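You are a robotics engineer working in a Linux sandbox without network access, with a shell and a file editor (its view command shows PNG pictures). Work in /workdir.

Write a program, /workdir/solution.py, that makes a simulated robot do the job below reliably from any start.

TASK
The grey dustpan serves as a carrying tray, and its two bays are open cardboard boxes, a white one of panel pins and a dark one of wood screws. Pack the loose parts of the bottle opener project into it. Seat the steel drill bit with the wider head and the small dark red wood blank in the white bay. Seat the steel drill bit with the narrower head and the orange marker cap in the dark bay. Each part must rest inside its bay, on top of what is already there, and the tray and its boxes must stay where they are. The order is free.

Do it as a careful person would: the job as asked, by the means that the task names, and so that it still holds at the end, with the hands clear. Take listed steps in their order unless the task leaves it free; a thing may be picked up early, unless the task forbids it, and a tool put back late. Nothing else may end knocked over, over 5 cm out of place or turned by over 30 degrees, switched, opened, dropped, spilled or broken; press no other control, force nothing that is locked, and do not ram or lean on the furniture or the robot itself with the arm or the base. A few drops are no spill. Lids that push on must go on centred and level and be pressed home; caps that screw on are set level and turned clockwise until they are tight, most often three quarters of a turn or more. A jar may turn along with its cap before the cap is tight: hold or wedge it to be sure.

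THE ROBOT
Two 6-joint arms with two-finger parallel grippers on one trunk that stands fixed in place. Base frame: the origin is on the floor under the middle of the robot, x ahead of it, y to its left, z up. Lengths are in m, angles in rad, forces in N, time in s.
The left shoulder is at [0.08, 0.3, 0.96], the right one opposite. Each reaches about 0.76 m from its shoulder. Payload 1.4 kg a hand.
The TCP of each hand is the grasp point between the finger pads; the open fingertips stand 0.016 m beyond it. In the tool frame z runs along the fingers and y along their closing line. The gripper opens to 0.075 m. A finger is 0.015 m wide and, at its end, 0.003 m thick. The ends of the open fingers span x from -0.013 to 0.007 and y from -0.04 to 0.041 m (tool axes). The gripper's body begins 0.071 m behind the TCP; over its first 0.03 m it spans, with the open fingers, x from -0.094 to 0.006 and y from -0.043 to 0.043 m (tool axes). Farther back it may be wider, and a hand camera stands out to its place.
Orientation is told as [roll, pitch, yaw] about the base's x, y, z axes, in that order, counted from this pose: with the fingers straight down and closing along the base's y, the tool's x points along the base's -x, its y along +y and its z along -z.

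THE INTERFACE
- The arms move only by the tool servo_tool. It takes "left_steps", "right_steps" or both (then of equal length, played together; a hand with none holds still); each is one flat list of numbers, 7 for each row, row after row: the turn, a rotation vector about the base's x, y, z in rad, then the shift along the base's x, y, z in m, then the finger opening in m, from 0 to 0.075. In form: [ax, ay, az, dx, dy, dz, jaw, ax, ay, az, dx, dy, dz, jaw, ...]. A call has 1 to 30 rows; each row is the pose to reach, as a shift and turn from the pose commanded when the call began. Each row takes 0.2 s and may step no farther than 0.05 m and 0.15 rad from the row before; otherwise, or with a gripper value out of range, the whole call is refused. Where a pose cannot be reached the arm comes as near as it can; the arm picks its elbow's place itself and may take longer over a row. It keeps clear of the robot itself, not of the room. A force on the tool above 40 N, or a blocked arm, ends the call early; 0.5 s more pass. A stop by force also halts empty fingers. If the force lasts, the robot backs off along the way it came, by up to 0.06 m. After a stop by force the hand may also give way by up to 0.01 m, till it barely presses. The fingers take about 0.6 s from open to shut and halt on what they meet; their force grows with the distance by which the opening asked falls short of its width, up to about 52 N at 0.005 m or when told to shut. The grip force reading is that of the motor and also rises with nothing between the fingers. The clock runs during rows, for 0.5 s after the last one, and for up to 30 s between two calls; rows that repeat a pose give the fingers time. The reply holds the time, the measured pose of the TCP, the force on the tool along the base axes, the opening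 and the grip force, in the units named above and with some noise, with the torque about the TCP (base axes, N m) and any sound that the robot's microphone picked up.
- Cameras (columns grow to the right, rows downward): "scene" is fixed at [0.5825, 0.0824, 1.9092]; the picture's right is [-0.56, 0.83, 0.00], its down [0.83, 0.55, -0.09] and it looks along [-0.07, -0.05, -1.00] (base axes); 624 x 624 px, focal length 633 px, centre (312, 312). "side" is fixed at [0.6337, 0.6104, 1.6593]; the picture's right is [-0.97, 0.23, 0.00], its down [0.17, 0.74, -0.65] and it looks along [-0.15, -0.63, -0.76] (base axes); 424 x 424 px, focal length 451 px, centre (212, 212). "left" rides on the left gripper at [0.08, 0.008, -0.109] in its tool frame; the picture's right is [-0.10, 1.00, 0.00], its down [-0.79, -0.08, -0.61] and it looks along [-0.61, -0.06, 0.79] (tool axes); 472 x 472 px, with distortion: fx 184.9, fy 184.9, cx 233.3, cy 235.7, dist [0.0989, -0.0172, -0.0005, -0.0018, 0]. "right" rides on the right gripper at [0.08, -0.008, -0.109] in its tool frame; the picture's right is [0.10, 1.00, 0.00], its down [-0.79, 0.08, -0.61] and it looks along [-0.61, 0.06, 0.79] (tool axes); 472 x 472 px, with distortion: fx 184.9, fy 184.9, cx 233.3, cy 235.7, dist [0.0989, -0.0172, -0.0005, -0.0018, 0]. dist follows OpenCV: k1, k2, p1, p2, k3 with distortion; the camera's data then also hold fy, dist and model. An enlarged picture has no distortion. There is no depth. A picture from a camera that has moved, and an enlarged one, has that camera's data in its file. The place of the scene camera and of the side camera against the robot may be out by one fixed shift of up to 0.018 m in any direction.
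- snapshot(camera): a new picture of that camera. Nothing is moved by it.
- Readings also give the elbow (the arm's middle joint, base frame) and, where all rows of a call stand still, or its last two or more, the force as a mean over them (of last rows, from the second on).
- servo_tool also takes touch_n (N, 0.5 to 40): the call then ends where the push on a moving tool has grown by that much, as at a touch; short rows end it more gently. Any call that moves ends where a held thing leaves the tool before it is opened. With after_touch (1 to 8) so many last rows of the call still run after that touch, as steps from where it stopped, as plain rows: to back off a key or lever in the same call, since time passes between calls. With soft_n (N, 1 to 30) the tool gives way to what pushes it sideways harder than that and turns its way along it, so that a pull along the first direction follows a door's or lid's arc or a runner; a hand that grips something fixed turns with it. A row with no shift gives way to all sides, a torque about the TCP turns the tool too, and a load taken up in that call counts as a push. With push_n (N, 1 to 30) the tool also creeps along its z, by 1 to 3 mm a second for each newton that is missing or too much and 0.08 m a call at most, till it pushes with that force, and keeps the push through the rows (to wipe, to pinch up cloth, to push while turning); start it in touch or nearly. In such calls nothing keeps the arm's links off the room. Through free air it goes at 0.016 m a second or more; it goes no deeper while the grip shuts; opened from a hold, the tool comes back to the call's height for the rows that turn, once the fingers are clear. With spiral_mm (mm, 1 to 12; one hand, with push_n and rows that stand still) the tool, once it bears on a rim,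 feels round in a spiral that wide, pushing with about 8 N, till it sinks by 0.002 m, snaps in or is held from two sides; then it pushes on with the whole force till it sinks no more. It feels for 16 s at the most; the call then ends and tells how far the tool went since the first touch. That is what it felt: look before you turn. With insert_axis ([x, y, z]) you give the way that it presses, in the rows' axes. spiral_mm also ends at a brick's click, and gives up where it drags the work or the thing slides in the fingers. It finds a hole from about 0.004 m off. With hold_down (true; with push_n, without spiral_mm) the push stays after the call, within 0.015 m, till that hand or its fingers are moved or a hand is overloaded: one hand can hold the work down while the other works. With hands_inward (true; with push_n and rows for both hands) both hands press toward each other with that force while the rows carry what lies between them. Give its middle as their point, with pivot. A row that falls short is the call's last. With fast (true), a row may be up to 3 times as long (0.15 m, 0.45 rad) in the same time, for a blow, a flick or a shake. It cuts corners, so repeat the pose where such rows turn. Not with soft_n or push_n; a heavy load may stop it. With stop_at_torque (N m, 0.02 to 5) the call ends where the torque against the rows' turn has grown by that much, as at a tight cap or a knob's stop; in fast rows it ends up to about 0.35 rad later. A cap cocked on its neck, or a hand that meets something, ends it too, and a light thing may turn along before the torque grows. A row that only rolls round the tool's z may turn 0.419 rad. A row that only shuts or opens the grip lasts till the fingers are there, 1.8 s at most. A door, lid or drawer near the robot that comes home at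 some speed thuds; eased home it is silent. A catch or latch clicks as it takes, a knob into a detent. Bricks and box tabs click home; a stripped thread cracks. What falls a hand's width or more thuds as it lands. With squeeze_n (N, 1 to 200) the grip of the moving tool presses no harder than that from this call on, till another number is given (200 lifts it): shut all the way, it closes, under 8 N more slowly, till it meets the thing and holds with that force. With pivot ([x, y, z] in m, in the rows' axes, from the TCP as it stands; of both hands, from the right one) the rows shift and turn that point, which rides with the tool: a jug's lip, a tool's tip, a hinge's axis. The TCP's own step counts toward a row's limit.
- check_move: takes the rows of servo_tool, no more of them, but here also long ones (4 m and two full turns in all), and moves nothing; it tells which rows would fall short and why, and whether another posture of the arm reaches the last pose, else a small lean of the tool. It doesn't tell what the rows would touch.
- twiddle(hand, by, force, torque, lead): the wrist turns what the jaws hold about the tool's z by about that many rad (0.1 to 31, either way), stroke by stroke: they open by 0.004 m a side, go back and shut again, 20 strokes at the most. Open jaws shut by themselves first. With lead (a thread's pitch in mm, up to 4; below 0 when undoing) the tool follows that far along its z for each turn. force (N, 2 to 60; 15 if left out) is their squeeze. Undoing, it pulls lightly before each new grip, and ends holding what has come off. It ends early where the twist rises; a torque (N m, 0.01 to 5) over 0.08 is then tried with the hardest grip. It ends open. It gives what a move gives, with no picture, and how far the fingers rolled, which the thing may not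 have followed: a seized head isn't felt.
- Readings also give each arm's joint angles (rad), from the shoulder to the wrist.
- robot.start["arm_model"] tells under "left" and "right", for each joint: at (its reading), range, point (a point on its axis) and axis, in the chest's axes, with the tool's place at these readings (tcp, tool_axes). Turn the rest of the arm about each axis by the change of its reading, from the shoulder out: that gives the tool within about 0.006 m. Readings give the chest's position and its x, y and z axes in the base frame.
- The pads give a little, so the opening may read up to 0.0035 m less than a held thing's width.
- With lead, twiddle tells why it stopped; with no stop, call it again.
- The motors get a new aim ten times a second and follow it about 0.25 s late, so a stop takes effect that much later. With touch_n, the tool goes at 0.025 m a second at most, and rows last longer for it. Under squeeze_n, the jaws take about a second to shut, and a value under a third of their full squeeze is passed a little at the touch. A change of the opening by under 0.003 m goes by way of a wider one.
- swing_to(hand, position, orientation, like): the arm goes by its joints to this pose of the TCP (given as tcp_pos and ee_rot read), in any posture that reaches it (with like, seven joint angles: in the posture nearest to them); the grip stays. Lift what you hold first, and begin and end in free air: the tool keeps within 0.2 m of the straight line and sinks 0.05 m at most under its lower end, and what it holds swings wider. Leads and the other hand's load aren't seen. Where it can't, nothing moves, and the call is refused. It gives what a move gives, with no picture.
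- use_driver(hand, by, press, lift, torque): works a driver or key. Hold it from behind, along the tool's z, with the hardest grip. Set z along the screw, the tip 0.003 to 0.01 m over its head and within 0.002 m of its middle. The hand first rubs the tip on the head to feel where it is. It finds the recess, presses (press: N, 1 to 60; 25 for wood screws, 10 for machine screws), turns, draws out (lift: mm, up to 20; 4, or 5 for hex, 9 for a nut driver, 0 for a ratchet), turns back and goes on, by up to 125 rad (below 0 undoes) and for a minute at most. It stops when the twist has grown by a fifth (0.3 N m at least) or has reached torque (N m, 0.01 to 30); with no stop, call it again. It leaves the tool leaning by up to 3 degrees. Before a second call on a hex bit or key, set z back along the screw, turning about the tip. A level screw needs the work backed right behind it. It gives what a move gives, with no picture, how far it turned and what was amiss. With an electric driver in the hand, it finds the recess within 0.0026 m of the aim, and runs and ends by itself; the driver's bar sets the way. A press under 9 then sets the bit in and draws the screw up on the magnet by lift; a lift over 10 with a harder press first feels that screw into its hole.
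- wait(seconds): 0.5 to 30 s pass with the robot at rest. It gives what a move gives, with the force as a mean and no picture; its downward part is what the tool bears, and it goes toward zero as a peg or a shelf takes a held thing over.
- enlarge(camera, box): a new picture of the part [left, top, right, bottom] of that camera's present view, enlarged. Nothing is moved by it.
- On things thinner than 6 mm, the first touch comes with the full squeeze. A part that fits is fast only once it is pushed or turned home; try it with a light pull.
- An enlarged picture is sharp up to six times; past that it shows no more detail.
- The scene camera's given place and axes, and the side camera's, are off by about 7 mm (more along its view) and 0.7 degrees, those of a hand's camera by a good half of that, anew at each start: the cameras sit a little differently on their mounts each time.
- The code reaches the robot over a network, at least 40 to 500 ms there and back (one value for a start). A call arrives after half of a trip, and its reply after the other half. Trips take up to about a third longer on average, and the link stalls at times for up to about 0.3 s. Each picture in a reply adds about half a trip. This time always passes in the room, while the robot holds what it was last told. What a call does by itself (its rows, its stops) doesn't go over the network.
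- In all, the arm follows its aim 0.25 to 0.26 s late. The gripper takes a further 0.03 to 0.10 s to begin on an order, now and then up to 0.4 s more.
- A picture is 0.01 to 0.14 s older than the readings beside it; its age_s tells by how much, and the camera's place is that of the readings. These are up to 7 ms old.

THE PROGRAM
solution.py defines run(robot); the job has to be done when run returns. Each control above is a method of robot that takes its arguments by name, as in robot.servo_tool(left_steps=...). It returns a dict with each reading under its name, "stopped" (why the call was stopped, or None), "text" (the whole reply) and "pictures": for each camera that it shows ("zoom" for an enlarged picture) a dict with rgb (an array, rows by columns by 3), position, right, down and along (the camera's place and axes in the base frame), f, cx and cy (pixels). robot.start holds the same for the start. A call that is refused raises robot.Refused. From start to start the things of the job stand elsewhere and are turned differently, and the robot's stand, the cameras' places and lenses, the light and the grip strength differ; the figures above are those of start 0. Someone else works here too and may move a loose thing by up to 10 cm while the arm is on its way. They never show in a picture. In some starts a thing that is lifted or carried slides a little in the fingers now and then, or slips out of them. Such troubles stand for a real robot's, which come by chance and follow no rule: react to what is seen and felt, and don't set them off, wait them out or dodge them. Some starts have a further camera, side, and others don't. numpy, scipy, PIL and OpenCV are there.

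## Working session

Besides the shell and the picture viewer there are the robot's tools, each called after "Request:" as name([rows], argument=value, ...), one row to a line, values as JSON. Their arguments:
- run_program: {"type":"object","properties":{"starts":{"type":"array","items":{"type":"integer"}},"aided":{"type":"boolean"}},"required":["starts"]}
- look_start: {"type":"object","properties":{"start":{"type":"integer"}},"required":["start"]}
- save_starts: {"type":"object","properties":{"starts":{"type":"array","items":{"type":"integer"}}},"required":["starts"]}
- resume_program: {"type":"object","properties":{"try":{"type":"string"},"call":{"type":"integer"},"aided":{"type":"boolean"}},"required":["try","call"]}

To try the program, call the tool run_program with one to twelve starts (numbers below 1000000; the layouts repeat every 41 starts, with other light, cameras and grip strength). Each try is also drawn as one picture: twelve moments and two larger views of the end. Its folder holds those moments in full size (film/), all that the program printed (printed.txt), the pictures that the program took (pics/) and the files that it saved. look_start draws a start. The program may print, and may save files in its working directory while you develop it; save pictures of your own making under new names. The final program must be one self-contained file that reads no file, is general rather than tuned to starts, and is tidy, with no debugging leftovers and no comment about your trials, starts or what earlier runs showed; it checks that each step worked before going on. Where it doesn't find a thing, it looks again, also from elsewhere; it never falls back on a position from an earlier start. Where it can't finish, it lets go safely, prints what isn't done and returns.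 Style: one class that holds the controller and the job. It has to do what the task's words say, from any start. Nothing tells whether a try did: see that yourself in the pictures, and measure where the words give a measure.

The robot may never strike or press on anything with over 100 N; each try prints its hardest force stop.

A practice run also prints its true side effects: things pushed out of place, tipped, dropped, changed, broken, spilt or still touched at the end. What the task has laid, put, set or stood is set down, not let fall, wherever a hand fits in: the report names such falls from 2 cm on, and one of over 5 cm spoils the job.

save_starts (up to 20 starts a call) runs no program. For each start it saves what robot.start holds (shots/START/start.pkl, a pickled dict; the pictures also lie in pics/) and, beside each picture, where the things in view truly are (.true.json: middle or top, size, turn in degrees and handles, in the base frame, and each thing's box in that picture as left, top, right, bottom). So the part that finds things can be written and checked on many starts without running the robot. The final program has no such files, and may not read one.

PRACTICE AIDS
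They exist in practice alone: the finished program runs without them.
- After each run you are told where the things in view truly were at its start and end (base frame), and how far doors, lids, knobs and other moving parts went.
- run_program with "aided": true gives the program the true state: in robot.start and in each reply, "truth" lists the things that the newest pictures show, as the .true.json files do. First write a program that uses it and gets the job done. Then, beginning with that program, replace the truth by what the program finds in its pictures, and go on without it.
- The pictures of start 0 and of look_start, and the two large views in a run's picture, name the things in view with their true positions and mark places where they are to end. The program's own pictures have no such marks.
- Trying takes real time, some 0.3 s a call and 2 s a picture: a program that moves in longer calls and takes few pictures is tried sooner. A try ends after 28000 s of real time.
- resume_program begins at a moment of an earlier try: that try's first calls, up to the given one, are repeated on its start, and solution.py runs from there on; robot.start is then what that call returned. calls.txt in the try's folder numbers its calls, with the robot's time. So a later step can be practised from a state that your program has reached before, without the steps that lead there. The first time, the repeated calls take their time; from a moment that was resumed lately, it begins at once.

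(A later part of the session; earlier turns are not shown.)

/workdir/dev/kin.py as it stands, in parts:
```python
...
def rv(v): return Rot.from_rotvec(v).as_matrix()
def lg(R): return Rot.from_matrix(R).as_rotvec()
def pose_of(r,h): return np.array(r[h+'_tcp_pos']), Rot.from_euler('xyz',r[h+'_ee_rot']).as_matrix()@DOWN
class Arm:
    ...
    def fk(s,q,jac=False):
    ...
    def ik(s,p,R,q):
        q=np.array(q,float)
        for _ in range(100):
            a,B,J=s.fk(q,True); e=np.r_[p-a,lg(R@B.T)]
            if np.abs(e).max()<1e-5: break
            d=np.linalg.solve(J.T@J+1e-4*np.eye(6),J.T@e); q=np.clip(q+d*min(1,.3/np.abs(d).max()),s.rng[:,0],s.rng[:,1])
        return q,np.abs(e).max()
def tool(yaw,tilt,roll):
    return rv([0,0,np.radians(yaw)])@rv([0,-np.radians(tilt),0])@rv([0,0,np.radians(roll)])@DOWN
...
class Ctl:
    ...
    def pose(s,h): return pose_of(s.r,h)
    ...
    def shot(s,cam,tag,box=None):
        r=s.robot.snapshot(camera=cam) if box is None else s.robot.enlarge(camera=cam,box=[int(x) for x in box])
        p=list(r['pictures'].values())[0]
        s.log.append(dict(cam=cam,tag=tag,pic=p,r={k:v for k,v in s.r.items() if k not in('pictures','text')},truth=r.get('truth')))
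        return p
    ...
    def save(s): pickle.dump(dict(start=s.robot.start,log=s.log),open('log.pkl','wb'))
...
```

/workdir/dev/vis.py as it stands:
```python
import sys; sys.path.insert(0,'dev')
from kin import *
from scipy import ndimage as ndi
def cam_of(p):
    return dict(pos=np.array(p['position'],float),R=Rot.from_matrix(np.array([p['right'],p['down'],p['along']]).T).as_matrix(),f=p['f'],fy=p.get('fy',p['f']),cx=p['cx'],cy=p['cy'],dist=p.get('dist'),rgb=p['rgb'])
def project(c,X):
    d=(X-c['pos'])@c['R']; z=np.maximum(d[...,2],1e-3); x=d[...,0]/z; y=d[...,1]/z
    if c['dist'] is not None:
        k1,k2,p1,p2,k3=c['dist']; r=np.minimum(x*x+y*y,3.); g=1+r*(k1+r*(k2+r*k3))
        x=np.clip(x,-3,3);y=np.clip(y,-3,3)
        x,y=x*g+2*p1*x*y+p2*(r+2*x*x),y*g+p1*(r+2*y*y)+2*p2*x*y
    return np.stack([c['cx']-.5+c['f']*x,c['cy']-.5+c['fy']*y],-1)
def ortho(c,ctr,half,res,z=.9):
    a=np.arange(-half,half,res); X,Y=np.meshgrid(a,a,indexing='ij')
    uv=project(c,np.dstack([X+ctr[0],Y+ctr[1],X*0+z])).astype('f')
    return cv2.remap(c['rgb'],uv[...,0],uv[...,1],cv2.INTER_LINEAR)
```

View /workdir/dev/t.png

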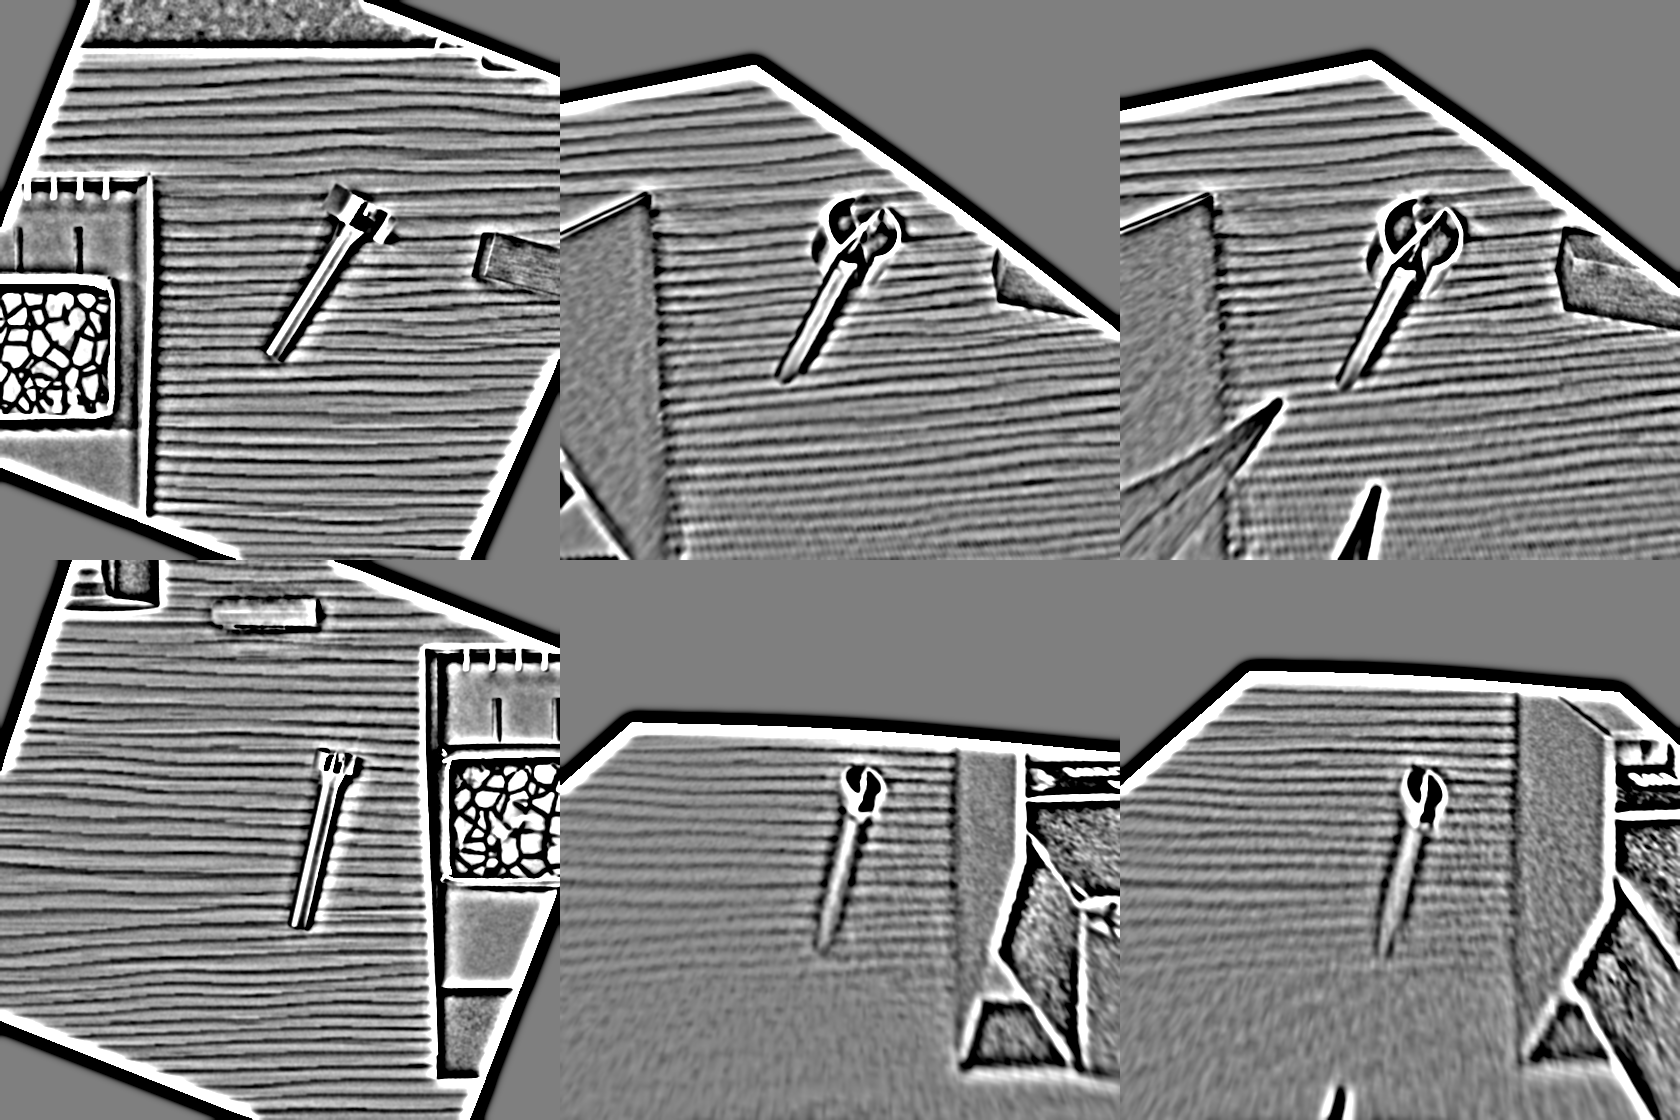

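```bash
cd /workdir && cat >> dev/vis.py <<'E'
def blur(a,s): return cv2.GaussianBlur(a.astype('f'),(0,0),s)
def chroma(rgb,s=1.):
    l=np.log(blur(rgb,s)+4); return l[...,0]-l[...,1],l[...,1]-l[...,2]
def wood_tint(a,b):
    m=(b>.25)&(a>.08)&(a<.55)
    return (np.median(a[m]),np.median(b[m])) if m.any() else (.28,.5)
def wood_mask(rgb):
    a,b=chroma(rgb); a0,b0=wood_tint(a,b)
    return (np.abs(a-a0-.03)<.13)&(b>b0-.16)&(b<b0+.3)
def grain(rgb,mask,res):
    m=mask.astype('f'); g=np.log(rgb.astype('f').mean(2)+5)*m
    sm=lambda v,s: blur(v,s/res)/np.maximum(blur(m,s/res),1e-3)
    b=(sm(g,.0006)-sm(g,.003))*m
    return b/np.sqrt(sm(b*b,.008)+.012**2)
def samp(im,uv):
    n=len(uv); k=-n%1024
    u=np.pad(uv.astype('f'),((0,k),(0,0))).reshape(-1,1024,2)
    o=cv2.remap(im,u,None,cv2.INTER_LINEAR)
    return o.reshape(n+k,*im.shape[2:])[:n]
RES=.0005; ORG=np.array([.25,-.7]); Z=.9
def make_map(pics):
    X,Y=np.meshgrid(ORG[0]+RES*np.arange(1500),ORG[1]+RES*np.arange(2800),indexing='ij')
    P=np.dstack([X,Y,X*0+Z]).astype('f'); S=0;W=0
    for p in pics:
        c=cam_of(p); uv=project(c,P).astype('f')
        im=cv2.remap(c['rgb'],uv,None,cv2.INTER_LINEAR)
        m=cv2.remap(wood_mask(c['rgb']).astype('u1'),uv,None,cv2.INTER_NEAREST)
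        m=cv2.erode(cv2.medianBlur(m,5),np.ones((13,13)))
        S=S+grain(im,m,RES);W=W+m
    G=(S/np.maximum(W,1)).astype('f'); gx,gy=np.gradient(G,RES)
    return np.dstack([G,gx,gy,W>0]).astype('f')
def hit(pos,R,rays):
    d=rays@R.T; t=(Z-pos[2])/np.minimum(d[...,2],-1e-3); return d*t[...,None]
def refine(M,rays,val,pos,R,pos0,R0,n,sig=(.02,.07)):
    for _ in range(n):
        d=hit(pos,R,rays); s=samp(M,((pos[:2]+d[:,:2]-ORG)/RES)[:,::-1]); ok=s[:,3]>.99
        if ok.sum()<100: return pos,R,0,0,None
        d=d[ok]; s=s[ok]; v=val[ok]
        g=np.c_[s[:,1],s[:,2],-(s[:,1]*d[:,0]+s[:,2]*d[:,1])/d[:,2]]
        J=np.c_[g,np.cross(d,g)]
        ncc=v@s[:,0]/np.sqrt((v@v)*(s[:,0]@s[:,0])); k=np.sqrt((s[:,0]@s[:,0])/(v@v))
        H=J.T@J/30; Pr=np.diag(np.repeat(sig,3)**-2.)
        e=np.r_[pos0-pos,lg(R0@R.T)]
        x=np.linalg.solve(H+Pr,J.T@(v*k/max(ncc,.6)-s[:,0])/30+Pr@e)
        pos=pos+x[:3]; R=rv(x[3:])@R
    return pos,R,ncc,ok.sum(),H
def locate(M,c,tries=150,verbose=False):
    res=.0007; half=.25
    wm=wood_mask(c['rgb']); a=np.arange(-half,half,res); X,Y=np.meshgrid(a,a,indexing='ij'); h=c['pos'][2]-Z
    D=np.dstack([X,Y,X*0-h]); uv=project(c,c['pos']+D).astype('f')
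    im=cv2.remap(c['rgb'],uv,None,cv2.INTER_LINEAR)
    m=cv2.remap(cv2.erode(cv2.medianBlur(wm.astype('u1'),5),np.ones((5,5)),borderValue=0),uv,None,cv2.INTER_NEAREST)
    du=np.gradient(uv,axis=0); dv=np.gradient(uv,axis=1)
    fine=np.abs(du[...,0]*dv[...,1]-du[...,1]*dv[...,0])/np.maximum(np.linalg.norm(dv,axis=2),1e-6)/res*1e-3   # px per mm across grain
    m=(m>0)&(fine>.35)&(D@c['R'][:,2]>.02)
    G=grain(im,m,res)
    dens=blur(cv2.resize((m*np.minimum(fine,1)*samp(M,((c['pos'][:2]+D[...,:2].reshape(-1,2)-ORG)/RES)[:,::-1])[:,3].reshape(m.shape)).astype('f'),None,fx=.1,fy=.1,interpolation=cv2.INTER_AREA),5)
    ij=np.array(np.unravel_index(dens.argmax(),dens.shape))*10+5; ctr=D[ij[0],ij[1]]
    rng=np.random.default_rng(0)
    idx=np.flatnonzero(m); idx=rng.choice(idx,min(len(idx),12000),replace=False)
    Dd=D.reshape(-1,3)[idx]; rays=Dd@c['R']; val=G.ravel()[idx]; dist=np.linalg.norm(Dd-ctr,axis=1)
    cand=[]; M1=M[::2,::2,0].copy(); b=np.arange(-55,56)*.001; BX,BY=np.meshgrid(b,b,indexing='ij'); B=np.dstack([BX,BY,BX*0])
    for t in range(tries):
        R=rv(rng.normal(size=3)*.05*(t>0))@c['R']; pos=c['pos']+[0,0,rng.normal()*.007*(t>0)]
        o=pos+hit(pos,R,ctr@c['R']); k=np.round((o[:2]-ORG)/.001).astype(int); o[:2]=ORG+k*.001
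        src=hit(c['pos'],c['R'],(o+B-pos)@R)
        pt=cv2.remap(G,((src[...,1::-1]+half)/res).astype('f'),None,cv2.INTER_LINEAR)
        S=45; r=cv2.matchTemplate(M1[k[0]-55-S:k[0]+56+S,k[1]-55-S:k[1]+56+S],pt,cv2.TM_CCORR)/np.sqrt((pt*pt).sum()*(pt!=0).sum()+1e-9)
        j=np.unravel_index(r.argmax(),r.shape); cand.append((r.max(),pos+[(j[0]-S)*.001,(j[1]-S)*.001,0],R))
    cand.sort(key=lambda x:-x[0]); out=[]
    for s,pos,R in cand[:12]:
        for rad in (.06,.09,.14,.5):
            k=np.flatnonzero(dist<rad)[:3000]; pos,R,ncc,n,H=refine(M,rays[k],val[k],pos,R,c['pos'],c['R'],6)
        out.append((ncc,pos,R))
    if verbose: print('   ',np.round([o[0] for o in out],2))
    _,pos,R=max(out,key=lambda x:x[0])
    return refine(M,rays,val,pos,R,c['pos'],c['R'],15)
E
cat > dev/g5.py <<'E'
from vis import *
np.set_printoptions(suppress=True,linewidth=200)
for s in sys.argv[1:]:
    D=pickle.load(open(f'runs/004_start{s}/log.pkl','rb'));L=D['log']
    M=make_map([e['pic'] for e in L if e['cam']=='scene']); out=[]
    for i,e in enumerate(L):
        if e['cam']=='scene': continue
        c=cam_of(e['pic']); t=time.time()
        pos,R,ncc,n,H=locate(M,c)
        p,Rt=pose_of(e['r'],e['cam']); dR=R@c['R'].T; tcp=pos+dR@(p-c['pos'])
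        if H is None: print(i,'none'); continue
        A=np.c_[np.eye(3),np.cross(np.eye(3),tcp-pos).T]; C=A@np.linalg.inv(H)@A.T
        print(i,e['cam'][0],e['tag'][:5],e['tag'][-1],'ncc %.2f'%ncc,n,'rot',np.round(np.degrees(lg(dR)),1),'rot_tool',np.round(np.degrees(Rt.T@lg(dR)),1),'tcp',np.round((tcp-p)*1e3,1),'sd',np.round(np.sqrt(np.diag(C))*1e3,1))
        out.append((e,pos,R,ncc,H))
    pickle.dump(out,open(f'dev/loc{s}.pkl','wb'))
E
time python3 dev/g5.py 4 2
```

```text
Traceback (most recent call last):
  File "/workdir/dev/g5.py", line 9, in <module>
    pos,R,ncc,n,H=locate(M,c)
                  ~~~~~~^^^^^
  File "/workdir/dev/vis.py", line 74, in locate
    ij=np.array(np.unravel_index(dens.argmax(),dens.shape))*10+5; ctr=D[ij[0],ij[1]]
                                                                      ~^^^^^^^^^^^^^
IndexError: index 715 is out of bounds for axis 0 with size 715

real	0m5.219s
user	0m4.234s
sys	0m1.257s
```

```bash
cd /workdir && sed -i 's/dens.shape))\*10+5;/dens.shape))*10;/' dev/vis.py && time python3 dev/g5.py 4 2 2>&1 | tail -60
```

```text
5 l open n ncc 0.95 5439 rot [ 0.8  0.2 -2.7] rot_tool [0.3 0.2 2.8] tcp [-1.2 13.8  1.1] sd [1.1 2.5 1.8]
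6 l 35 mm t ncc 0.94 11206 rot [ 1.7  0.2 -2.6] rot_tool [0.4 0.5 3.1] tcp [-1.1 17.1 -1.1] sd [0.2 0.5 0.4]
7 l 35 mm t ncc 0.91 11299 rot [ 1.5  0.2 -2.9] rot_tool [0.4 0.5 3.1] tcp [-1.4 16.6 -1.3] sd [0.1 0.4 0.3]
8 l 35 mm z ncc 0.91 11139 rot [ 1.4  0.1 -2.9] rot_tool [0.5 0.4 3.1] tcp [-1.4 17.6 -1.4] sd [0.3 0.6 0.4]
9 l red h k ncc 0.93 9000 rot [ 1.2 -0.3 -2.9] rot_tool [0.3 0.1 3.1] tcp [-3.4 15.3 -1.6] sd [0.2 0.6 0.4]
10 l red h k ncc 0.93 8849 rot [ 0.9 -0.3 -3. ] rot_tool [0.3 0.1 3.1] tcp [-3.3 15.7 -1.1] sd [0.2 0.6 0.3]
11 l red h z ncc 0.96 9345 rot [ 0.9 -0.3 -3. ] rot_tool [0.3 0.1 3.1] tcp [-3.3 15.2 -1. ] sd [0.2 0.6 0.4]
12 l box x ncc 0.94 10014 rot [ 2.7 -1.2 -1.8] rot_tool [-0.3 -0.5  3.4] tcp [-1.6 17.8 -6.2] sd [0.8 1.4 1.1]
13 l box x ncc 0.94 4368 rot [ 1.4 -2.2 -4.3] rot_tool [ 2.3 -1.3  4.3] tcp [ 0.5 27.4 -9.5] sd [4.9 3.5 5.8]
14 l box x ncc 0.74 1921 rot [ 0.3 -1.6 -2.3] rot_tool [-1.  -1.3  2.3] tcp [ 15.6 -30.9   0.4] sd [1.5 1.3 0.5]
15 l box x ncc 0.73 2266 rot [-1.5 -4.1 -2.5] rot_tool [-4.  -2.1  2.2] tcp [ 11.2 -62.7   5.8] sd [1.6 2.3 0.7]
16 l box z z ncc 0.86 2160 rot [ 2.5 -1.4 -2.7] rot_tool [-0.  -0.   3.9] tcp [-0.9  4.4  2.6] sd [2.1 2.  0.9]
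17 r open n ncc 0.85 5395 rot [ 0.3 -2.2 -0.4] rot_tool [-0.1 -2.2  0.4] tcp [-7.3 17.5  1.6] sd [1.3 2.2 1.9]
18 r 20 mm t ncc 0.73 10753 rot [ 0.4 -1.8 -0.6] rot_tool [-0.2 -1.8  0.5] tcp [-9.9 17.5  0.8] sd [0.3 0.7 0.7]
19 r 20 mm t ncc 0.77 9984 rot [ 0.4 -1.9 -0.5] rot_tool [-0.4 -1.9  0.5] tcp [-9.7 17.5  1.4] sd [0.3 0.6 0.4]
20 r 20 mm z ncc 0.86 10488 rot [ 0.4 -1.9 -0.5] rot_tool [-0.4 -1.9  0.5] tcp [-9.7 16.6  1.3] sd [0.6 0.6 0.6]
21 r orang p ncc 0.81 10363 rot [ 0.6 -2.3 -0.8] rot_tool [ 2.2 -0.8  0.8] tcp [-2.7 10.9  2.8] sd [0.2 0.7 0.6]
22 r orang p ncc 0.81 10419 rot [ 0.6 -2.2 -0.7] rot_tool [ 2.1 -0.8  0.8] tcp [-2.5 11.2  3.7] sd [0.1 0.6 0.5]
23 r orang z ncc 0.91 10255 rot [ 0.7 -2.2 -0.7] rot_tool [ 2.1 -0.8  0.8] tcp [-2.6 11.3  3.7] sd [0.1 0.6 0.5]
24 r box x ncc 0.86 5919 rot [ 1.1 -1.7 -0.5] rot_tool [ 1.9 -0.4  0.7] tcp [-3.8  9.5  5. ] sd [0.5 0.6 0.3]
25 r box x ncc 0.79 11562 rot [ 0.5 -1.4 -0.4] rot_tool [ 0.4 -1.5  0.3] tcp [-11.1  19.7   0.7] sd [1.2 1.3 1.5]
26 r box x ncc 0.70 10335 rot [ 0.5 -1.5 -0.3] rot_tool [-1.5 -0.5  0.3] tcp [-8.6 25.8  5.2] sd [0.5 0.7 0.6]
27 r box x ncc 0.75 9220 rot [ 0.6 -1.2 -0.4] rot_tool [-1.3 -0.3  0.4] tcp [-7.6 26.3  6.1] sd [0.4 0.6 0.5]
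28 r box z z ncc 0.79 9673 rot [ 0.3 -1.6 -0.5] rot_tool [-1.5 -0.7  0.3] tcp [-7.6 27.1  4.9] sd [0.7 0.9 0.8]
5 l open n ncc 0.81 5117 rot [-2.7 -1.6  5.4] rot_tool [ 0.4 -1.6 -6. ] tcp [-2.9  0.3 -2.3] sd [4.2 3.  3.8]
6 l 35 mm t ncc 0.91 11611 rot [-2.8 -0.9  5.5] rot_tool [-0.4 -1.4 -6.1] tcp [-8.7  1.9 -1.9] sd [0.2 0.5 0.4]
7 l 35 mm t ncc 0.86 11597 rot [-2.3 -1.1  5.8] rot_tool [-0.5 -1.5 -6.2] tcp [-8.4  2.4 -2.5] sd [0.1 0.4 0.3]
8 l 35 mm z ncc 0.90 11507 rot [-2.4 -1.2  5.8] rot_tool [-0.4 -1.6 -6.2] tcp [-8.5  3.1 -2.6] sd [0.3 0.5 0.5]
9 l red h k ncc 0.89 9093 rot [-1.1 -2.3  5.8] rot_tool [ 2.  -0.9 -6. ] tcp [-8.9 11.4 -3.4] sd [0.2 0.6 0.4]
10 l red h k ncc 0.88 9230 rot [-1.2 -2.2  5.8] rot_tool [ 2.1 -0.8 -5.9] tcp [-9.1 12.4 -3.3] sd [0.1 0.6 0.4]
11 l red h z ncc 0.93 8454 rot [-1.3 -2.3  5.7] rot_tool [ 2.1 -0.7 -5.9] tcp [-9.2 12.2 -3.3] sd [0.1 0.8 0.4]
12 l box x ncc 0.87 11646 rot [-2.8 -0.7  5.3] rot_tool [ 1.6 -1.5 -5.6] tcp [-5.9 10.6 -1.7] sd [0.4 0.6 0.4]
13 l box x ncc 0.92 11909 rot [-3.1  1.1  5.2] rot_tool [-1.2 -0.4 -6. ] tcp [-7.3 -2.6  2. ] sd [0.8 1.4 1.6]
14 l box x ncc 0.29 7627 rot [4.5 0.7 3.3] rot_tool [ 1.7  5.3 -0.5] tcp [-8.9 58.5 -1.5] sd [0.5 0.7 0.2]
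15 l box x ncc 0.88 8687 rot [-2.4  0.3  5.3] rot_tool [-1.   0.5 -5.8] tcp [-16.9   4.1  -5.8] sd [0.3 0.5 0.2]
16 l box z z ncc 0.96 7802 rot [-2.4  0.3  5.4] rot_tool [-0.9  0.6 -5.8] tcp [-16.6   1.6  -5.6] sd [0.6 0.8 0.4]
17 r open n ncc 0.77 4576 rot [-3.4 -0.5  0.1] rot_tool [ 3.1 -0.5 -1.4] tcp [ 2.5 26.7  0.7] sd [3.3 3.7 3.5]
18 r 20 mm t ncc 0.89 9393 rot [-1.7 -1.5  3.4] rot_tool [-0.7 -1.  -3.9] tcp [-6.6 11.8  1.4] sd [0.3 0.7 0.7]
19 r 20 mm t ncc 0.85 9561 rot [-1.5 -1.3  3.7] rot_tool [-0.5 -0.8 -4.1] tcp [-6.8 15.9  1.5] sd [0.3 0.6 0.4]
20 r 20 mm z ncc 0.89 11069 rot [-1.5 -1.3  3.6] rot_tool [-0.6 -0.9 -4. ] tcp [-6.6 15.   1.4] sd [0.5 0.6 0.6]
21 r orang p ncc 0.93 11399 rot [-0.4 -1.   3.7] rot_tool [ 0.7 -0.6 -3.7] tcp [-11.1  18.9  -2.5] sd [0.2 0.6 0.5]
22 r orang p ncc 0.91 11399 rot [-0.4 -0.9  3.8] rot_tool [ 0.7 -0.6 -3.8] tcp [-11.   18.8  -1.9] sd [0.1 0.5 0.4]
23 r orang z ncc 0.89 10774 rot [-0.4 -0.9  3.8] rot_tool [ 0.7 -0.6 -3.8] tcp [-11.2  18.7  -1.6] sd [0.2 0.6 0.5]
24 r box x ncc 0.92 8687 rot [-1.4 -1.2  3.4] rot_tool [ 0.4 -0.5 -3.8] tcp [-15.6  18.7  -2.4] sd [0.4 0.6 0.3]
25 r box x ncc 0.90 11274 rot [-1.8 -1.7  3.5] rot_tool [-0.5 -0.8 -4.2] tcp [-10.4  18.2   1.6] sd [0.5 1.1 0.9]
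26 r box x ncc 0.85 11644 rot [-1.9 -1.6  3.4] rot_tool [-0.6 -0.2 -4.1] tcp [-9.5 10.4 -1.3] sd [0.3 0.6 0.4]
27 r box x ncc 0.86 11619 rot [-1.7 -1.5  3.3] rot_tool [-0.6 -0.2 -4. ] tcp [-9.   9.4 -0.8] sd [0.3 0.6 0.3]
28 r box z z ncc 0.86 11387 rot [-2.1 -1.9  3. ] rot_tool [-0.7 -0.8 -4. ] tcp [-8.4 10.4 -2.6] sd [0.5 0.9 1. ]
real	0m45.444s
user	0m43.157s
sys	0m3.051s
```

```bash
cd /workdir && python3 dev/g5.py 3 | awk '{print $1,$2,$(NF>12?6:5),$7}' | tr '\n' ';' ; cat > dev/g6.py <<'E'
from vis import *
from scipy.optimize import least_squares
np.set_printoptions(suppress=True,linewidth=200)
for s in (4,2,3):
    D=pickle.load(open(f'runs/004_start{s}/log.pkl','rb')); O=pickle.load(open(f'dev/loc{s}.pkl','rb'))
    rows=[]
    for e,pos,R,ncc,H in O:
        h=e['cam']; A=Arm(D['start'],h); c=cam_of(e['pic']); q=np.array(e['r'][h+'_joint angles'])[A.k]
        p,Rt,J=A.fk(q,True); J=J.copy(); J[:3]+=np.cross(J[3:].T,c['pos']-p).T
        y=np.r_[pos-c['pos'],lg(R@c['R'].T)]
        B=np.zeros((6,7+24)); o=7+12*(h=='right'); d=c['pos']-[.6,0,.9]
        B[:6,:6]=np.eye(6); B[:3,3:6]=np.cross(np.eye(3),d).T; B[:3,6]=d
        B[:,o:o+6]=J; B[:3,o+6:o+9]=Rt; B[3:,o+9:o+12]=Rt
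        C=np.linalg.inv(H)+np.diag([.0007]*3+[.003]*3)**2
        rows.append((B,y,np.linalg.inv(C),e,p-c['pos']))
    sig=np.r_[[.015]*3,[.01]*3,.02,np.tile(np.r_[[.005]*3,.02,.02,.06,[.005]*3,[.007]*3],2)]
    w=np.ones(len(rows))
    for it in range(20):
        th=np.linalg.solve(np.diag(sig**-2)+sum(k*B.T@W@B for k,(B,y,W,*_) in zip(w,rows)),sum(k*B.T@W@y for k,(B,y,W,*_) in zip(w,rows)))
        w=np.array([1/(1+(y-B@th)@W@(y-B@th)/12) for B,y,W,*_ in rows])
    print('\n',s,'map',np.round(th[:7]*1e3,1)); print(np.round(th[7:].reshape(2,12)*1e3,1))
    for k,(B,y,W,e,d) in zip(w,rows):
        r=y-B@th
        if e['tag'][-1]!='z': print(e['cam'][0]+e['tag'][:2],np.round((r[:3]+np.cross(r[3:],d))*1e3,1),end=' ')
E
python3 dev/g6.py
```

```text
5 l 0.93 3860;6 l ncc 0.92;7 l ncc 0.90;8 l ncc 0.93;9 l ncc 0.95;10 l ncc 0.95;11 l ncc 0.96;12 l 0.93 9689;13 l 0.94 11153;14 l 0.96 8486;15 l 0.96 7818;16 l ncc 0.95;17 r 0.82 5042;18 r ncc 0.88;19 r ncc 0.84;20 r ncc 0.91;21 r 0.92 10943;22 r 0.93 10982;23 r 0.95 10268;24 r 0.93 6762;25 r 0.90 9213;26 r 0.84 11391;27 r 0.87 11297;28 r ncc 0.91;
 4 map [ -4.3  10.7   1.6  -0.   -5.  -11.3  -6.6]
[[-10.1   6.6  -1.1   3.2   0.7 -52.5  -0.2   0.5  -2.1   7.4   1.9   0.6]
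 [  8.9   1.1  -1.2 -27.6  -3.7   8.2   9.1   0.   -3.    5.9  -1.4   0.2]]
lop [-0.8 -2.6  1.8] l35 [ 0.1  0.1 -0.1] l35 [-0.2 -0.5 -0.7] lre [ 0.2 -0.3  0.4] lre [0.3 0.2 0.4] lbo [ 1.7 -0.  -2.4] lbo [ 2.5  9.  -7.2] lbo [ 17.4 -46.8   1.3] lbo [ 13.1 -78.6   6.5] rop [ 1.4 -0.7  1.2] r20 [ 0.4 -1.6 -0. ] r20 [ 0.4 -1.6  0. ] ror [ 0.1  0.1 -0.4] ror [ 0.1  0.3 -0. ] rbo [-0.8 -0.7 -0.6] rbo [-1.3  3.8  0.4] rbo [-0.3  0.8 -0.4] rbo [0.  1.3 0.4] 
 2 map [-16.9  13.1   4.3   1.7  -9.8  15.3 -15.2]
[[  1.1   7.9   0.1 -25.2   1.3  90.6  -4.6   1.5   3.7  10.2  -1.2  -1.7]
 [ -2.    4.7  -1.5  -4.9   2.  -54.5  -3.8   3.4   1.8   0.1  -4.6  -1.5]]
lop [ 1.9 -0.3 -0. ] l35 [0.2 0.5 0.6] l35 [0.7 0.9 0.4] lre [ 0.3 -0.6  0.4] lre [ 0.1  0.3 -0.1] lbo [-0.5 -0.3 -0.7] lbo [ 1.1 -5.1  0.6] lbo [ 7.3 56.   2.8] lbo [-1.1  1.2 -1.2] rop [ 3.3 13.1  1.8] r20 [ 0.4 -3.7  0. ] r20 [-0.1  0.3  0.1] ror [ 0.3 -0.3  0.5] ror [ 0.  -0.2  0.5] rbo [ 0.1  0.3 -0.2] rbo [-0.4  1.7  0. ] rbo [-0.2  0.9 -0.6] rbo [ 0.3 -0.1 -0.1] 
 3 map [  5.2  13.8   5.1  -1.6 -13.8   5.2  -8.6]
[[  7.5  10.3   3.3   5.4  27.7  25.7   3.6  -3.7   0.8   4.4   0.8   0.7]
 [ -1.8   6.5   1.8   3.9 -11.6 -61.7   2.7   0.7  -1.5  -2.3   4.9  -1.1]]
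lop [-0.3 -0.2  2.4] l35 [0.4 0.  0.6] l35 [ 0.7  0.4 -0.2] lre [-0.4 -0.7 -0.1] lre [-0.3 -0.7  1.2] lbo [-0.4  0.1 -0.9] lbo [ 0.7 -0.6 -0.2] lbo [-0.4 -0.   0.1] lbo [-0.3  0.6 -0.9] rop [-2.8  0.7  3.9] r20 [ 0.9 -1.1  0.9] r20 [ 1.  -0.6  0.2] ror [0.  0.  0.5] ror [-0.2 -0.3  0.1] rbo [ 0.5 -0.3 -0.5] rbo [-0.6  1.5 -0.5] rbo [-0.2  0.8  0.1] rbo [-0.2  1.3 -0.4] 
```

```bash
cd /workdir && cat > dev/e3.py <<'E'
def run(robot):
    c=Ctl(robot); out=[]
    for h in ('left','right'):
        A=c.arm[h]; cmd=[c.pose(h)]; qc=[A.ik(*cmd[0],A.q0)[0]]
        def send(q,n=1,tag=0,jaw=.075):
            a,B=cmd[0]; rows=[]
            for i in range(1,n+1):
                p,R=A.fk(qc[0]+(q-qc[0])*i/n); rows+=[*lg(R@B.T),*(p-a),jaw]
            c.r=robot.servo_tool(**{h+'_steps':[float(x) for x in rows]}); cmd[0]=(p,R); qc[0]=q.copy()
            out.append((h,tag,q.copy(),A.ik(*c.pose(h),q)[0],c.q(h),c.r['time'],c.r[h+'_force'],c.r[h+'_ft_torque']))
        q=qc[0].copy(); q[1]-=.4; send(q,6); home=q.copy()
        c.shot(h,'open',[110,150,360,400])
        send(q,1,jaw=.02); send(q,1,jaw=.02); c.shot(h,'narrow',[110,150,360,400])
        y=.3 if h=='left' else -.3
        for tag,(x,t) in enumerate(((.5,25),(.64,55))):
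            q=A.ik(np.array([x,y*.7,1.02]),tool(-y*20,t,60),A.q0)[0]
            send(q,14,tag+1)
            if h=='right' and tag==0: continue
            for d in [0,0,10,20,30,40,40,35,30,25,20,15,10,5,0,-5,-10,-15,-15,-15,-10,-5,0,5,10,15,20,25,30]:
                send(q+d*.001,1,tag+1)
        send(home,14)
    pickle.dump(out,open('fr.pkl','wb')); c.save()
E
cat dev/kin.py dev/e3.py > solution.py
```

```text
(no output)
```

Request:
run_program(starts=[2,8], aided=true)

```text
start 2: the program ran to its end; ended at 99 s after 103 calls; force stops 0; side effects: none; picture: runs/005_start2/film.png
truly, at the start (base frame, m): 35 mm Forstner bit middle [0.538, 0.208, 0.912], turned -90.0 degrees; box of panel pins middle [0.57, 0.05, 0.93], turned -90.0 degrees; red hardwood blank middle [0.507, 0.314, 0.91], turned 59.0 degrees; 20 mm Forstner bit middle [0.583, -0.181, 0.908], turned -90.0 degrees; box of wood screws middle [0.57, -0.063, 0.93], turned -90.0 degrees; orange marker cap middle [0.471, -0.206, 0.906], turned 0.0 degrees; black marker cap middle [0.532, -0.374, 0.907], turned -167.0 degrees; black marker middle [0.546, -0.432, 0.906], turned -167.0 degrees; wax tin middle [0.582, 0.45, 0.916], turned -90.0 degrees; wax tin lid middle [0.582, 0.45, 0.931], turned -90.0 degrees; top tool unit drawer middle [0.659, -0.31, 0.779], slid to 0.0 (shut 0.0, open 0.475); dustpan middle [0.532, -0.001, 0.932], turned 0.0 degrees; right finish cupboard door middle [0.461, 0.171, 0.511], turned to 0.0 degrees (shut 0.0, open 108.0); second tool unit drawer middle [0.659, -0.31, 0.635], slid to 0.0 (shut 0.0, open 0.475)
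truly, at the end (base frame, m): 35 mm Forstner bit middle [0.538, 0.208, 0.912], turned -90.0 degrees; box of panel pins middle [0.57, 0.05, 0.93], turned -90.0 degrees; red hardwood blank middle [0.507, 0.314, 0.91], turned 59.0 degrees; 20 mm Forstner bit middle [0.583, -0.181, 0.908], turned -90.0 degrees; box of wood screws middle [0.57, -0.063, 0.93], turned -90.0 degrees; orange marker cap middle [0.471, -0.206, 0.906], turned 0.0 degrees; black marker cap middle [0.532, -0.374, 0.907], turned -167.0 degrees; black marker middle [0.546, -0.432, 0.906], turned -167.0 degrees; wax tin lid middle [0.582, 0.45, 0.931], turned -90.0 degrees; wax tin middle [0.582, 0.45, 0.916], turned -90.0 degrees; top tool unit drawer middle [0.659, -0.31, 0.779], slid to 0.0 (shut 0.0, open 0.475); dustpan middle [0.532, -0.001, 0.932], turned 0.0 degrees
truly, parts that move: top tool unit drawer slides from 0 (shut) to 475 (open) mm: 0 at the start, 0 to 0 on the way, 0 at the end; right finish cupboard door turns from 0 (shut) to 108 (open) degrees: 0 at the start, 0 to 0 on the way, 0 at the end; second tool unit drawer slides from 0 (shut) to 475 (open) mm: 0 at the start, 0 to 0 on the way, 0 at the end

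start 8: the program ran to its end; ended at 107 s after 103 calls; force stops 0; side effects: none; picture: runs/005_start8/film.png
truly, at the start (base frame, m): 35 mm Forstner bit middle [0.488, 0.258, 0.912], turned -90.0 degrees; box of panel pins middle [0.52, 0.1, 0.93], turned -90.0 degrees; red hardwood blank middle [0.662, 0.23, 0.91], turned 90.0 degrees; 20 mm Forstner bit middle [0.533, -0.131, 0.908], turned -90.0 degrees; box of wood screws middle [0.52, -0.013, 0.93], turned -90.0 degrees; orange marker cap middle [0.421, -0.156, 0.906], turned 0.0 degrees; black marker cap middle [0.482, -0.324, 0.907], turned -167.0 degrees; black marker middle [0.496, -0.382, 0.906], turned -167.0 degrees; wax tin middle [0.532, 0.5, 0.916], turned -90.0 degrees; wax tin lid middle [0.532, 0.5, 0.931], turned -90.0 degrees; top tool unit drawer middle [0.609, -0.26, 0.779], slid to 0.0 (shut 0.0, open 0.475); dustpan middle [0.482, 0.049, 0.932], turned 0.0 degrees; second tool unit drawer middle [0.609, -0.26, 0.635], slid to 0.0 (shut 0.0, open 0.475); right finish cupboard door middle [0.411, 0.221, 0.511], turned to 0.0 degrees (shut 0.0, open 108.0)
truly, at the end (base frame, m): 35 mm Forstner bit middle [0.488, 0.258, 0.912], turned -90.0 degrees; box of panel pins middle [0.52, 0.1, 0.93], turned -90.0 degrees; red hardwood blank middle [0.662, 0.23, 0.91], turned 90.0 degrees; 20 mm Forstner bit middle [0.533, -0.131, 0.908], turned -90.0 degrees; box of wood screws middle [0.52, -0.013, 0.93], turned -90.0 degrees; orange marker cap middle [0.421, -0.156, 0.906], turned 0.0 degrees; black marker cap middle [0.482, -0.324, 0.907], turned -167.0 degrees; black marker middle [0.496, -0.382, 0.906], turned -167.0 degrees; wax tin lid middle [0.532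, 0.5, 0.931], turned -90.0 degrees; wax tin middle [0.532, 0.5, 0.916], turned -90.0 degrees; dustpan middle [0.482, 0.049, 0.932], turned 0.0 degrees; top tool unit drawer middle [0.609, -0.26, 0.779], slid to 0.0 (shut 0.0, open 0.475); battery charger middle [0.742, -0.17, 0.92], turned -90.0 degrees; second tool unit drawer middle [0.609, -0.26, 0.635], slid to 0.0 (shut 0.0, open 0.475)
truly, parts that move: top tool unit drawer slides from 0 (shut) to 475 (open) mm: 0 at the start, 0 to 0 on the way, 0 at the end; second tool unit drawer slides from 0 (shut) to 475 (open) mm: 0 at the start, 0 to 0 on the way, 0 at the end; right finish cupboard door turns from 0 (shut) to 108 (open) degrees: 0 at the start, 0 to 0 on the way, 0 at the end
```

```bash
cd /workdir && cat > dev/g7.py <<'E'
import pickle,numpy as np,cv2
rows=[]
for s in (2,8):
    O=pickle.load(open(f'runs/005_start{s}/fr.pkl','rb'))
    for h,tag in (('left',1),('left',2),('right',2)):
        o=[x for x in O if x[0]==h and x[1]==tag]; c=np.array([x[2] for x in o]); m=np.array([x[3] for x in o]); m=(m-c[0])*1e3; c=(c-c[0])*1e3
        ims=[]
        for j in range(6):
            im=np.full((200,240,3),255,np.uint8); f=lambda a,b:(int(70+a*3.5),int(140-b*3))
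            for k in range(-20,50,10): cv2.line(im,f(k,-30),f(k,60),(225,)*3); cv2.line(im,f(-30,k),f(60,k),(225,)*3)
            cv2.line(im,f(-30,-30),f(60,60),(0,200,0))
            for i in range(len(c)):
                cv2.circle(im,f(c[i,j],m[i,j]),2,(0,0,255) if i else (255,0,0),-1)
                if i: cv2.line(im,f(c[i-1,j],m[i-1,j]),f(c[i,j],m[i,j]),(0,0,0))
            cv2.putText(im,f'{s}{h[0]}{tag} j{j}',(3,12),0,.4,0); cv2.rectangle(im,(0,0),(239,199),0); ims.append(im)
        rows.append(np.hstack(ims))
cv2.imwrite('dev/t.png',np.vstack(rows))
E
python3 dev/g7.py
```

```text
(no output)
```

View /workdir/dev/t.png

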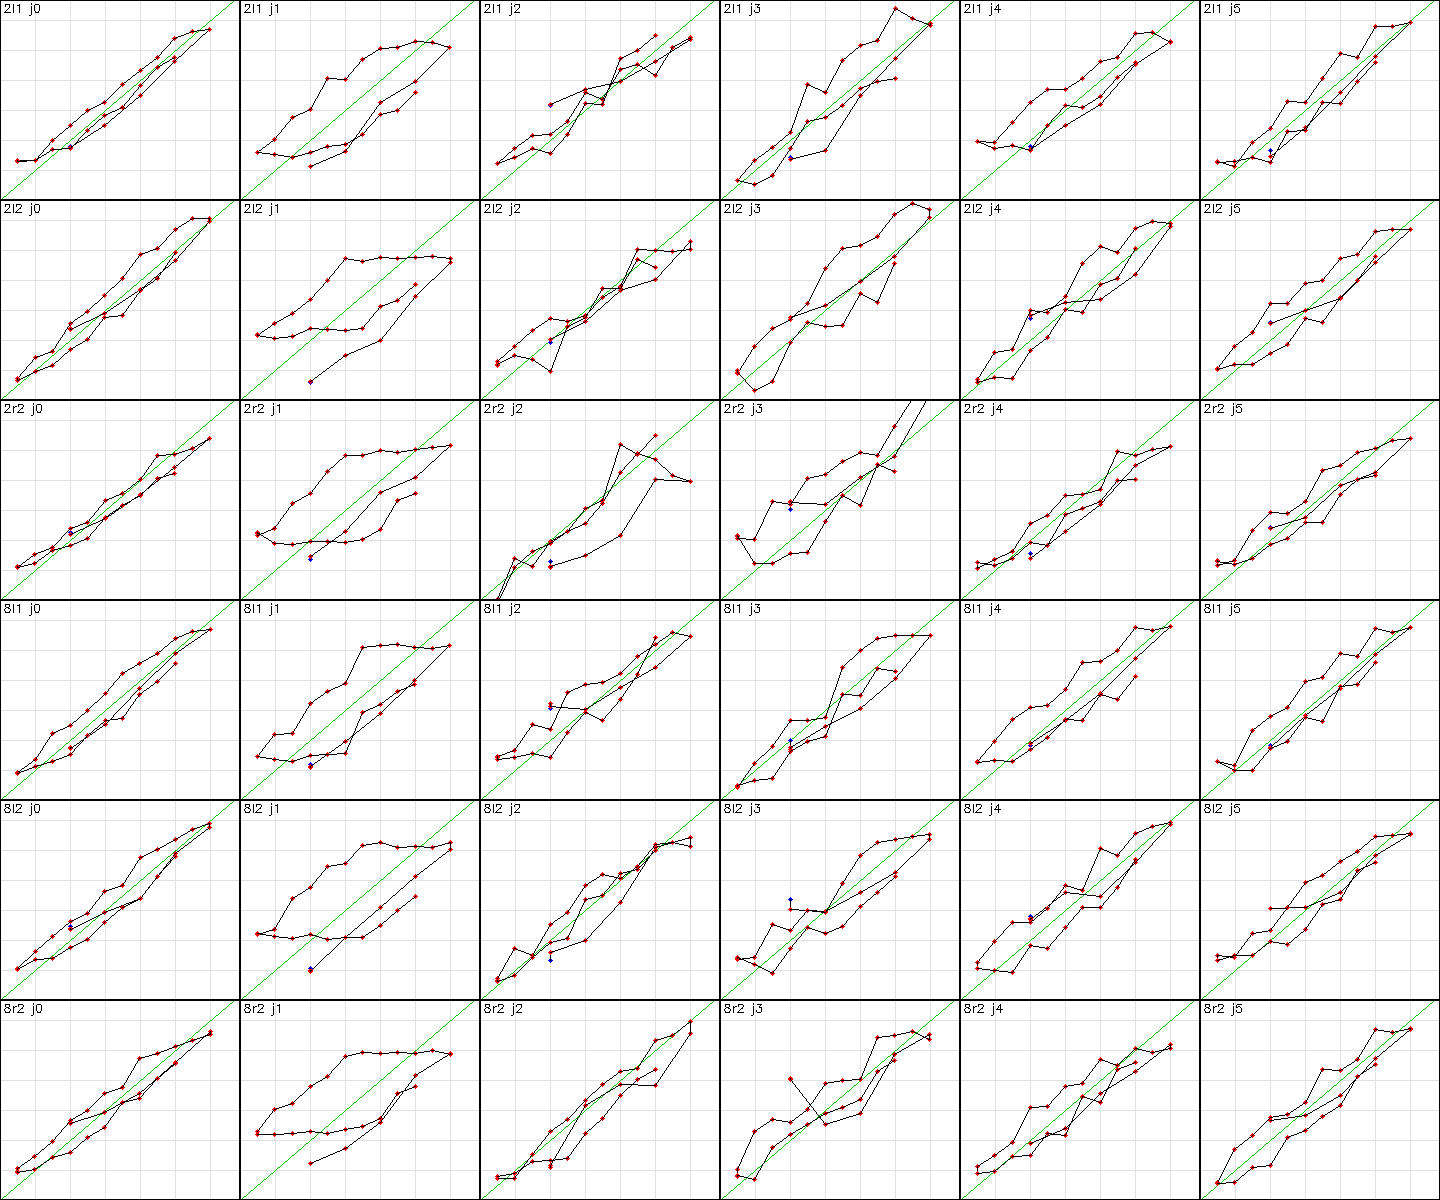

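```bash
cd /workdir && cat > dev/g8.py <<'E'
from vis import *
ims=[]
MT={(4,'left'):[-.2,.5,-2.1],(4,'right'):[9.1,0,-3],(2,'left'):[-4.6,1.5,3.7],(2,'right'):[-3.8,3.4,1.8],(3,'left'):[3.6,-3.7,.8],(3,'right'):[2.7,.7,-1.5]}
MR={(4,'left'):[7.4,1.9,.6],(4,'right'):[5.9,-1.4,.2],(2,'left'):[10.2,-1.2,-1.7],(2,'right'):[.1,-4.6,-1.5],(3,'left'):[4.4,.8,.7],(3,'right'):[-2.3,4.9,-1.1]}
for s in (4,2,3):
    for e in pickle.load(open(f'runs/004_start{s}/log.pkl','rb'))['log']:
        if e['tag']!='open': continue
        h=e['cam']; c=cam_of(e['pic']); p,R=pose_of(e['r'],h); print(s,h,np.round((c['pos']-p)@R*1e3,1),e['r'][h+'_gripper_width'])
        c['pos']=c['pos']+R@MT[s,h]*1e-3; c['R']=rv(R@MR[s,h]*1e-3)@c['R']
        ys=np.arange(-.08,.08,.0002); zs=np.arange(.03,-.06,-.0002); Y,Zt=np.meshgrid(ys,zs)
        uv=project(c,p+np.dstack([Y*0+.007,Y,Zt])@R.T).astype('f'); im=cv2.remap(c['rgb'][:,:,::-1],uv,None,cv2.INTER_CUBIC)
        im=(255*(im/255.)**.6).astype(np.uint8)
        for i in range(0,800,50):
            cv2.putText(im,'%d'%round(ys[i]*1e3),(i-10,12),0,.4,(0,0,255))
            for j in range(0,450,50): cv2.circle(im,(i,j),1,(0,255,0))
        for j in range(0,450,50): cv2.putText(im,'%d'%round(zs[j]*1e3),(0,j+4),0,.4,(0,0,255))
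        ims.append(im[:400])
cv2.imwrite('dev/t.png',np.vstack([np.hstack(ims[i:i+2]) for i in (0,2,4)]))
E
python3 dev/g8.py
```

```text
4 left [  79.4    6.9 -109.2] 0.075
4 right [  81.5   -8.5 -110.1] 0.075
2 left [  80.3    8.6 -109.8] 0.075
2 right [  79.5   -8.9 -109.4] 0.075
3 left [  79.1    7.6 -109.3] 0.075
3 right [  81.4   -8.2 -109.9] 0.075
```

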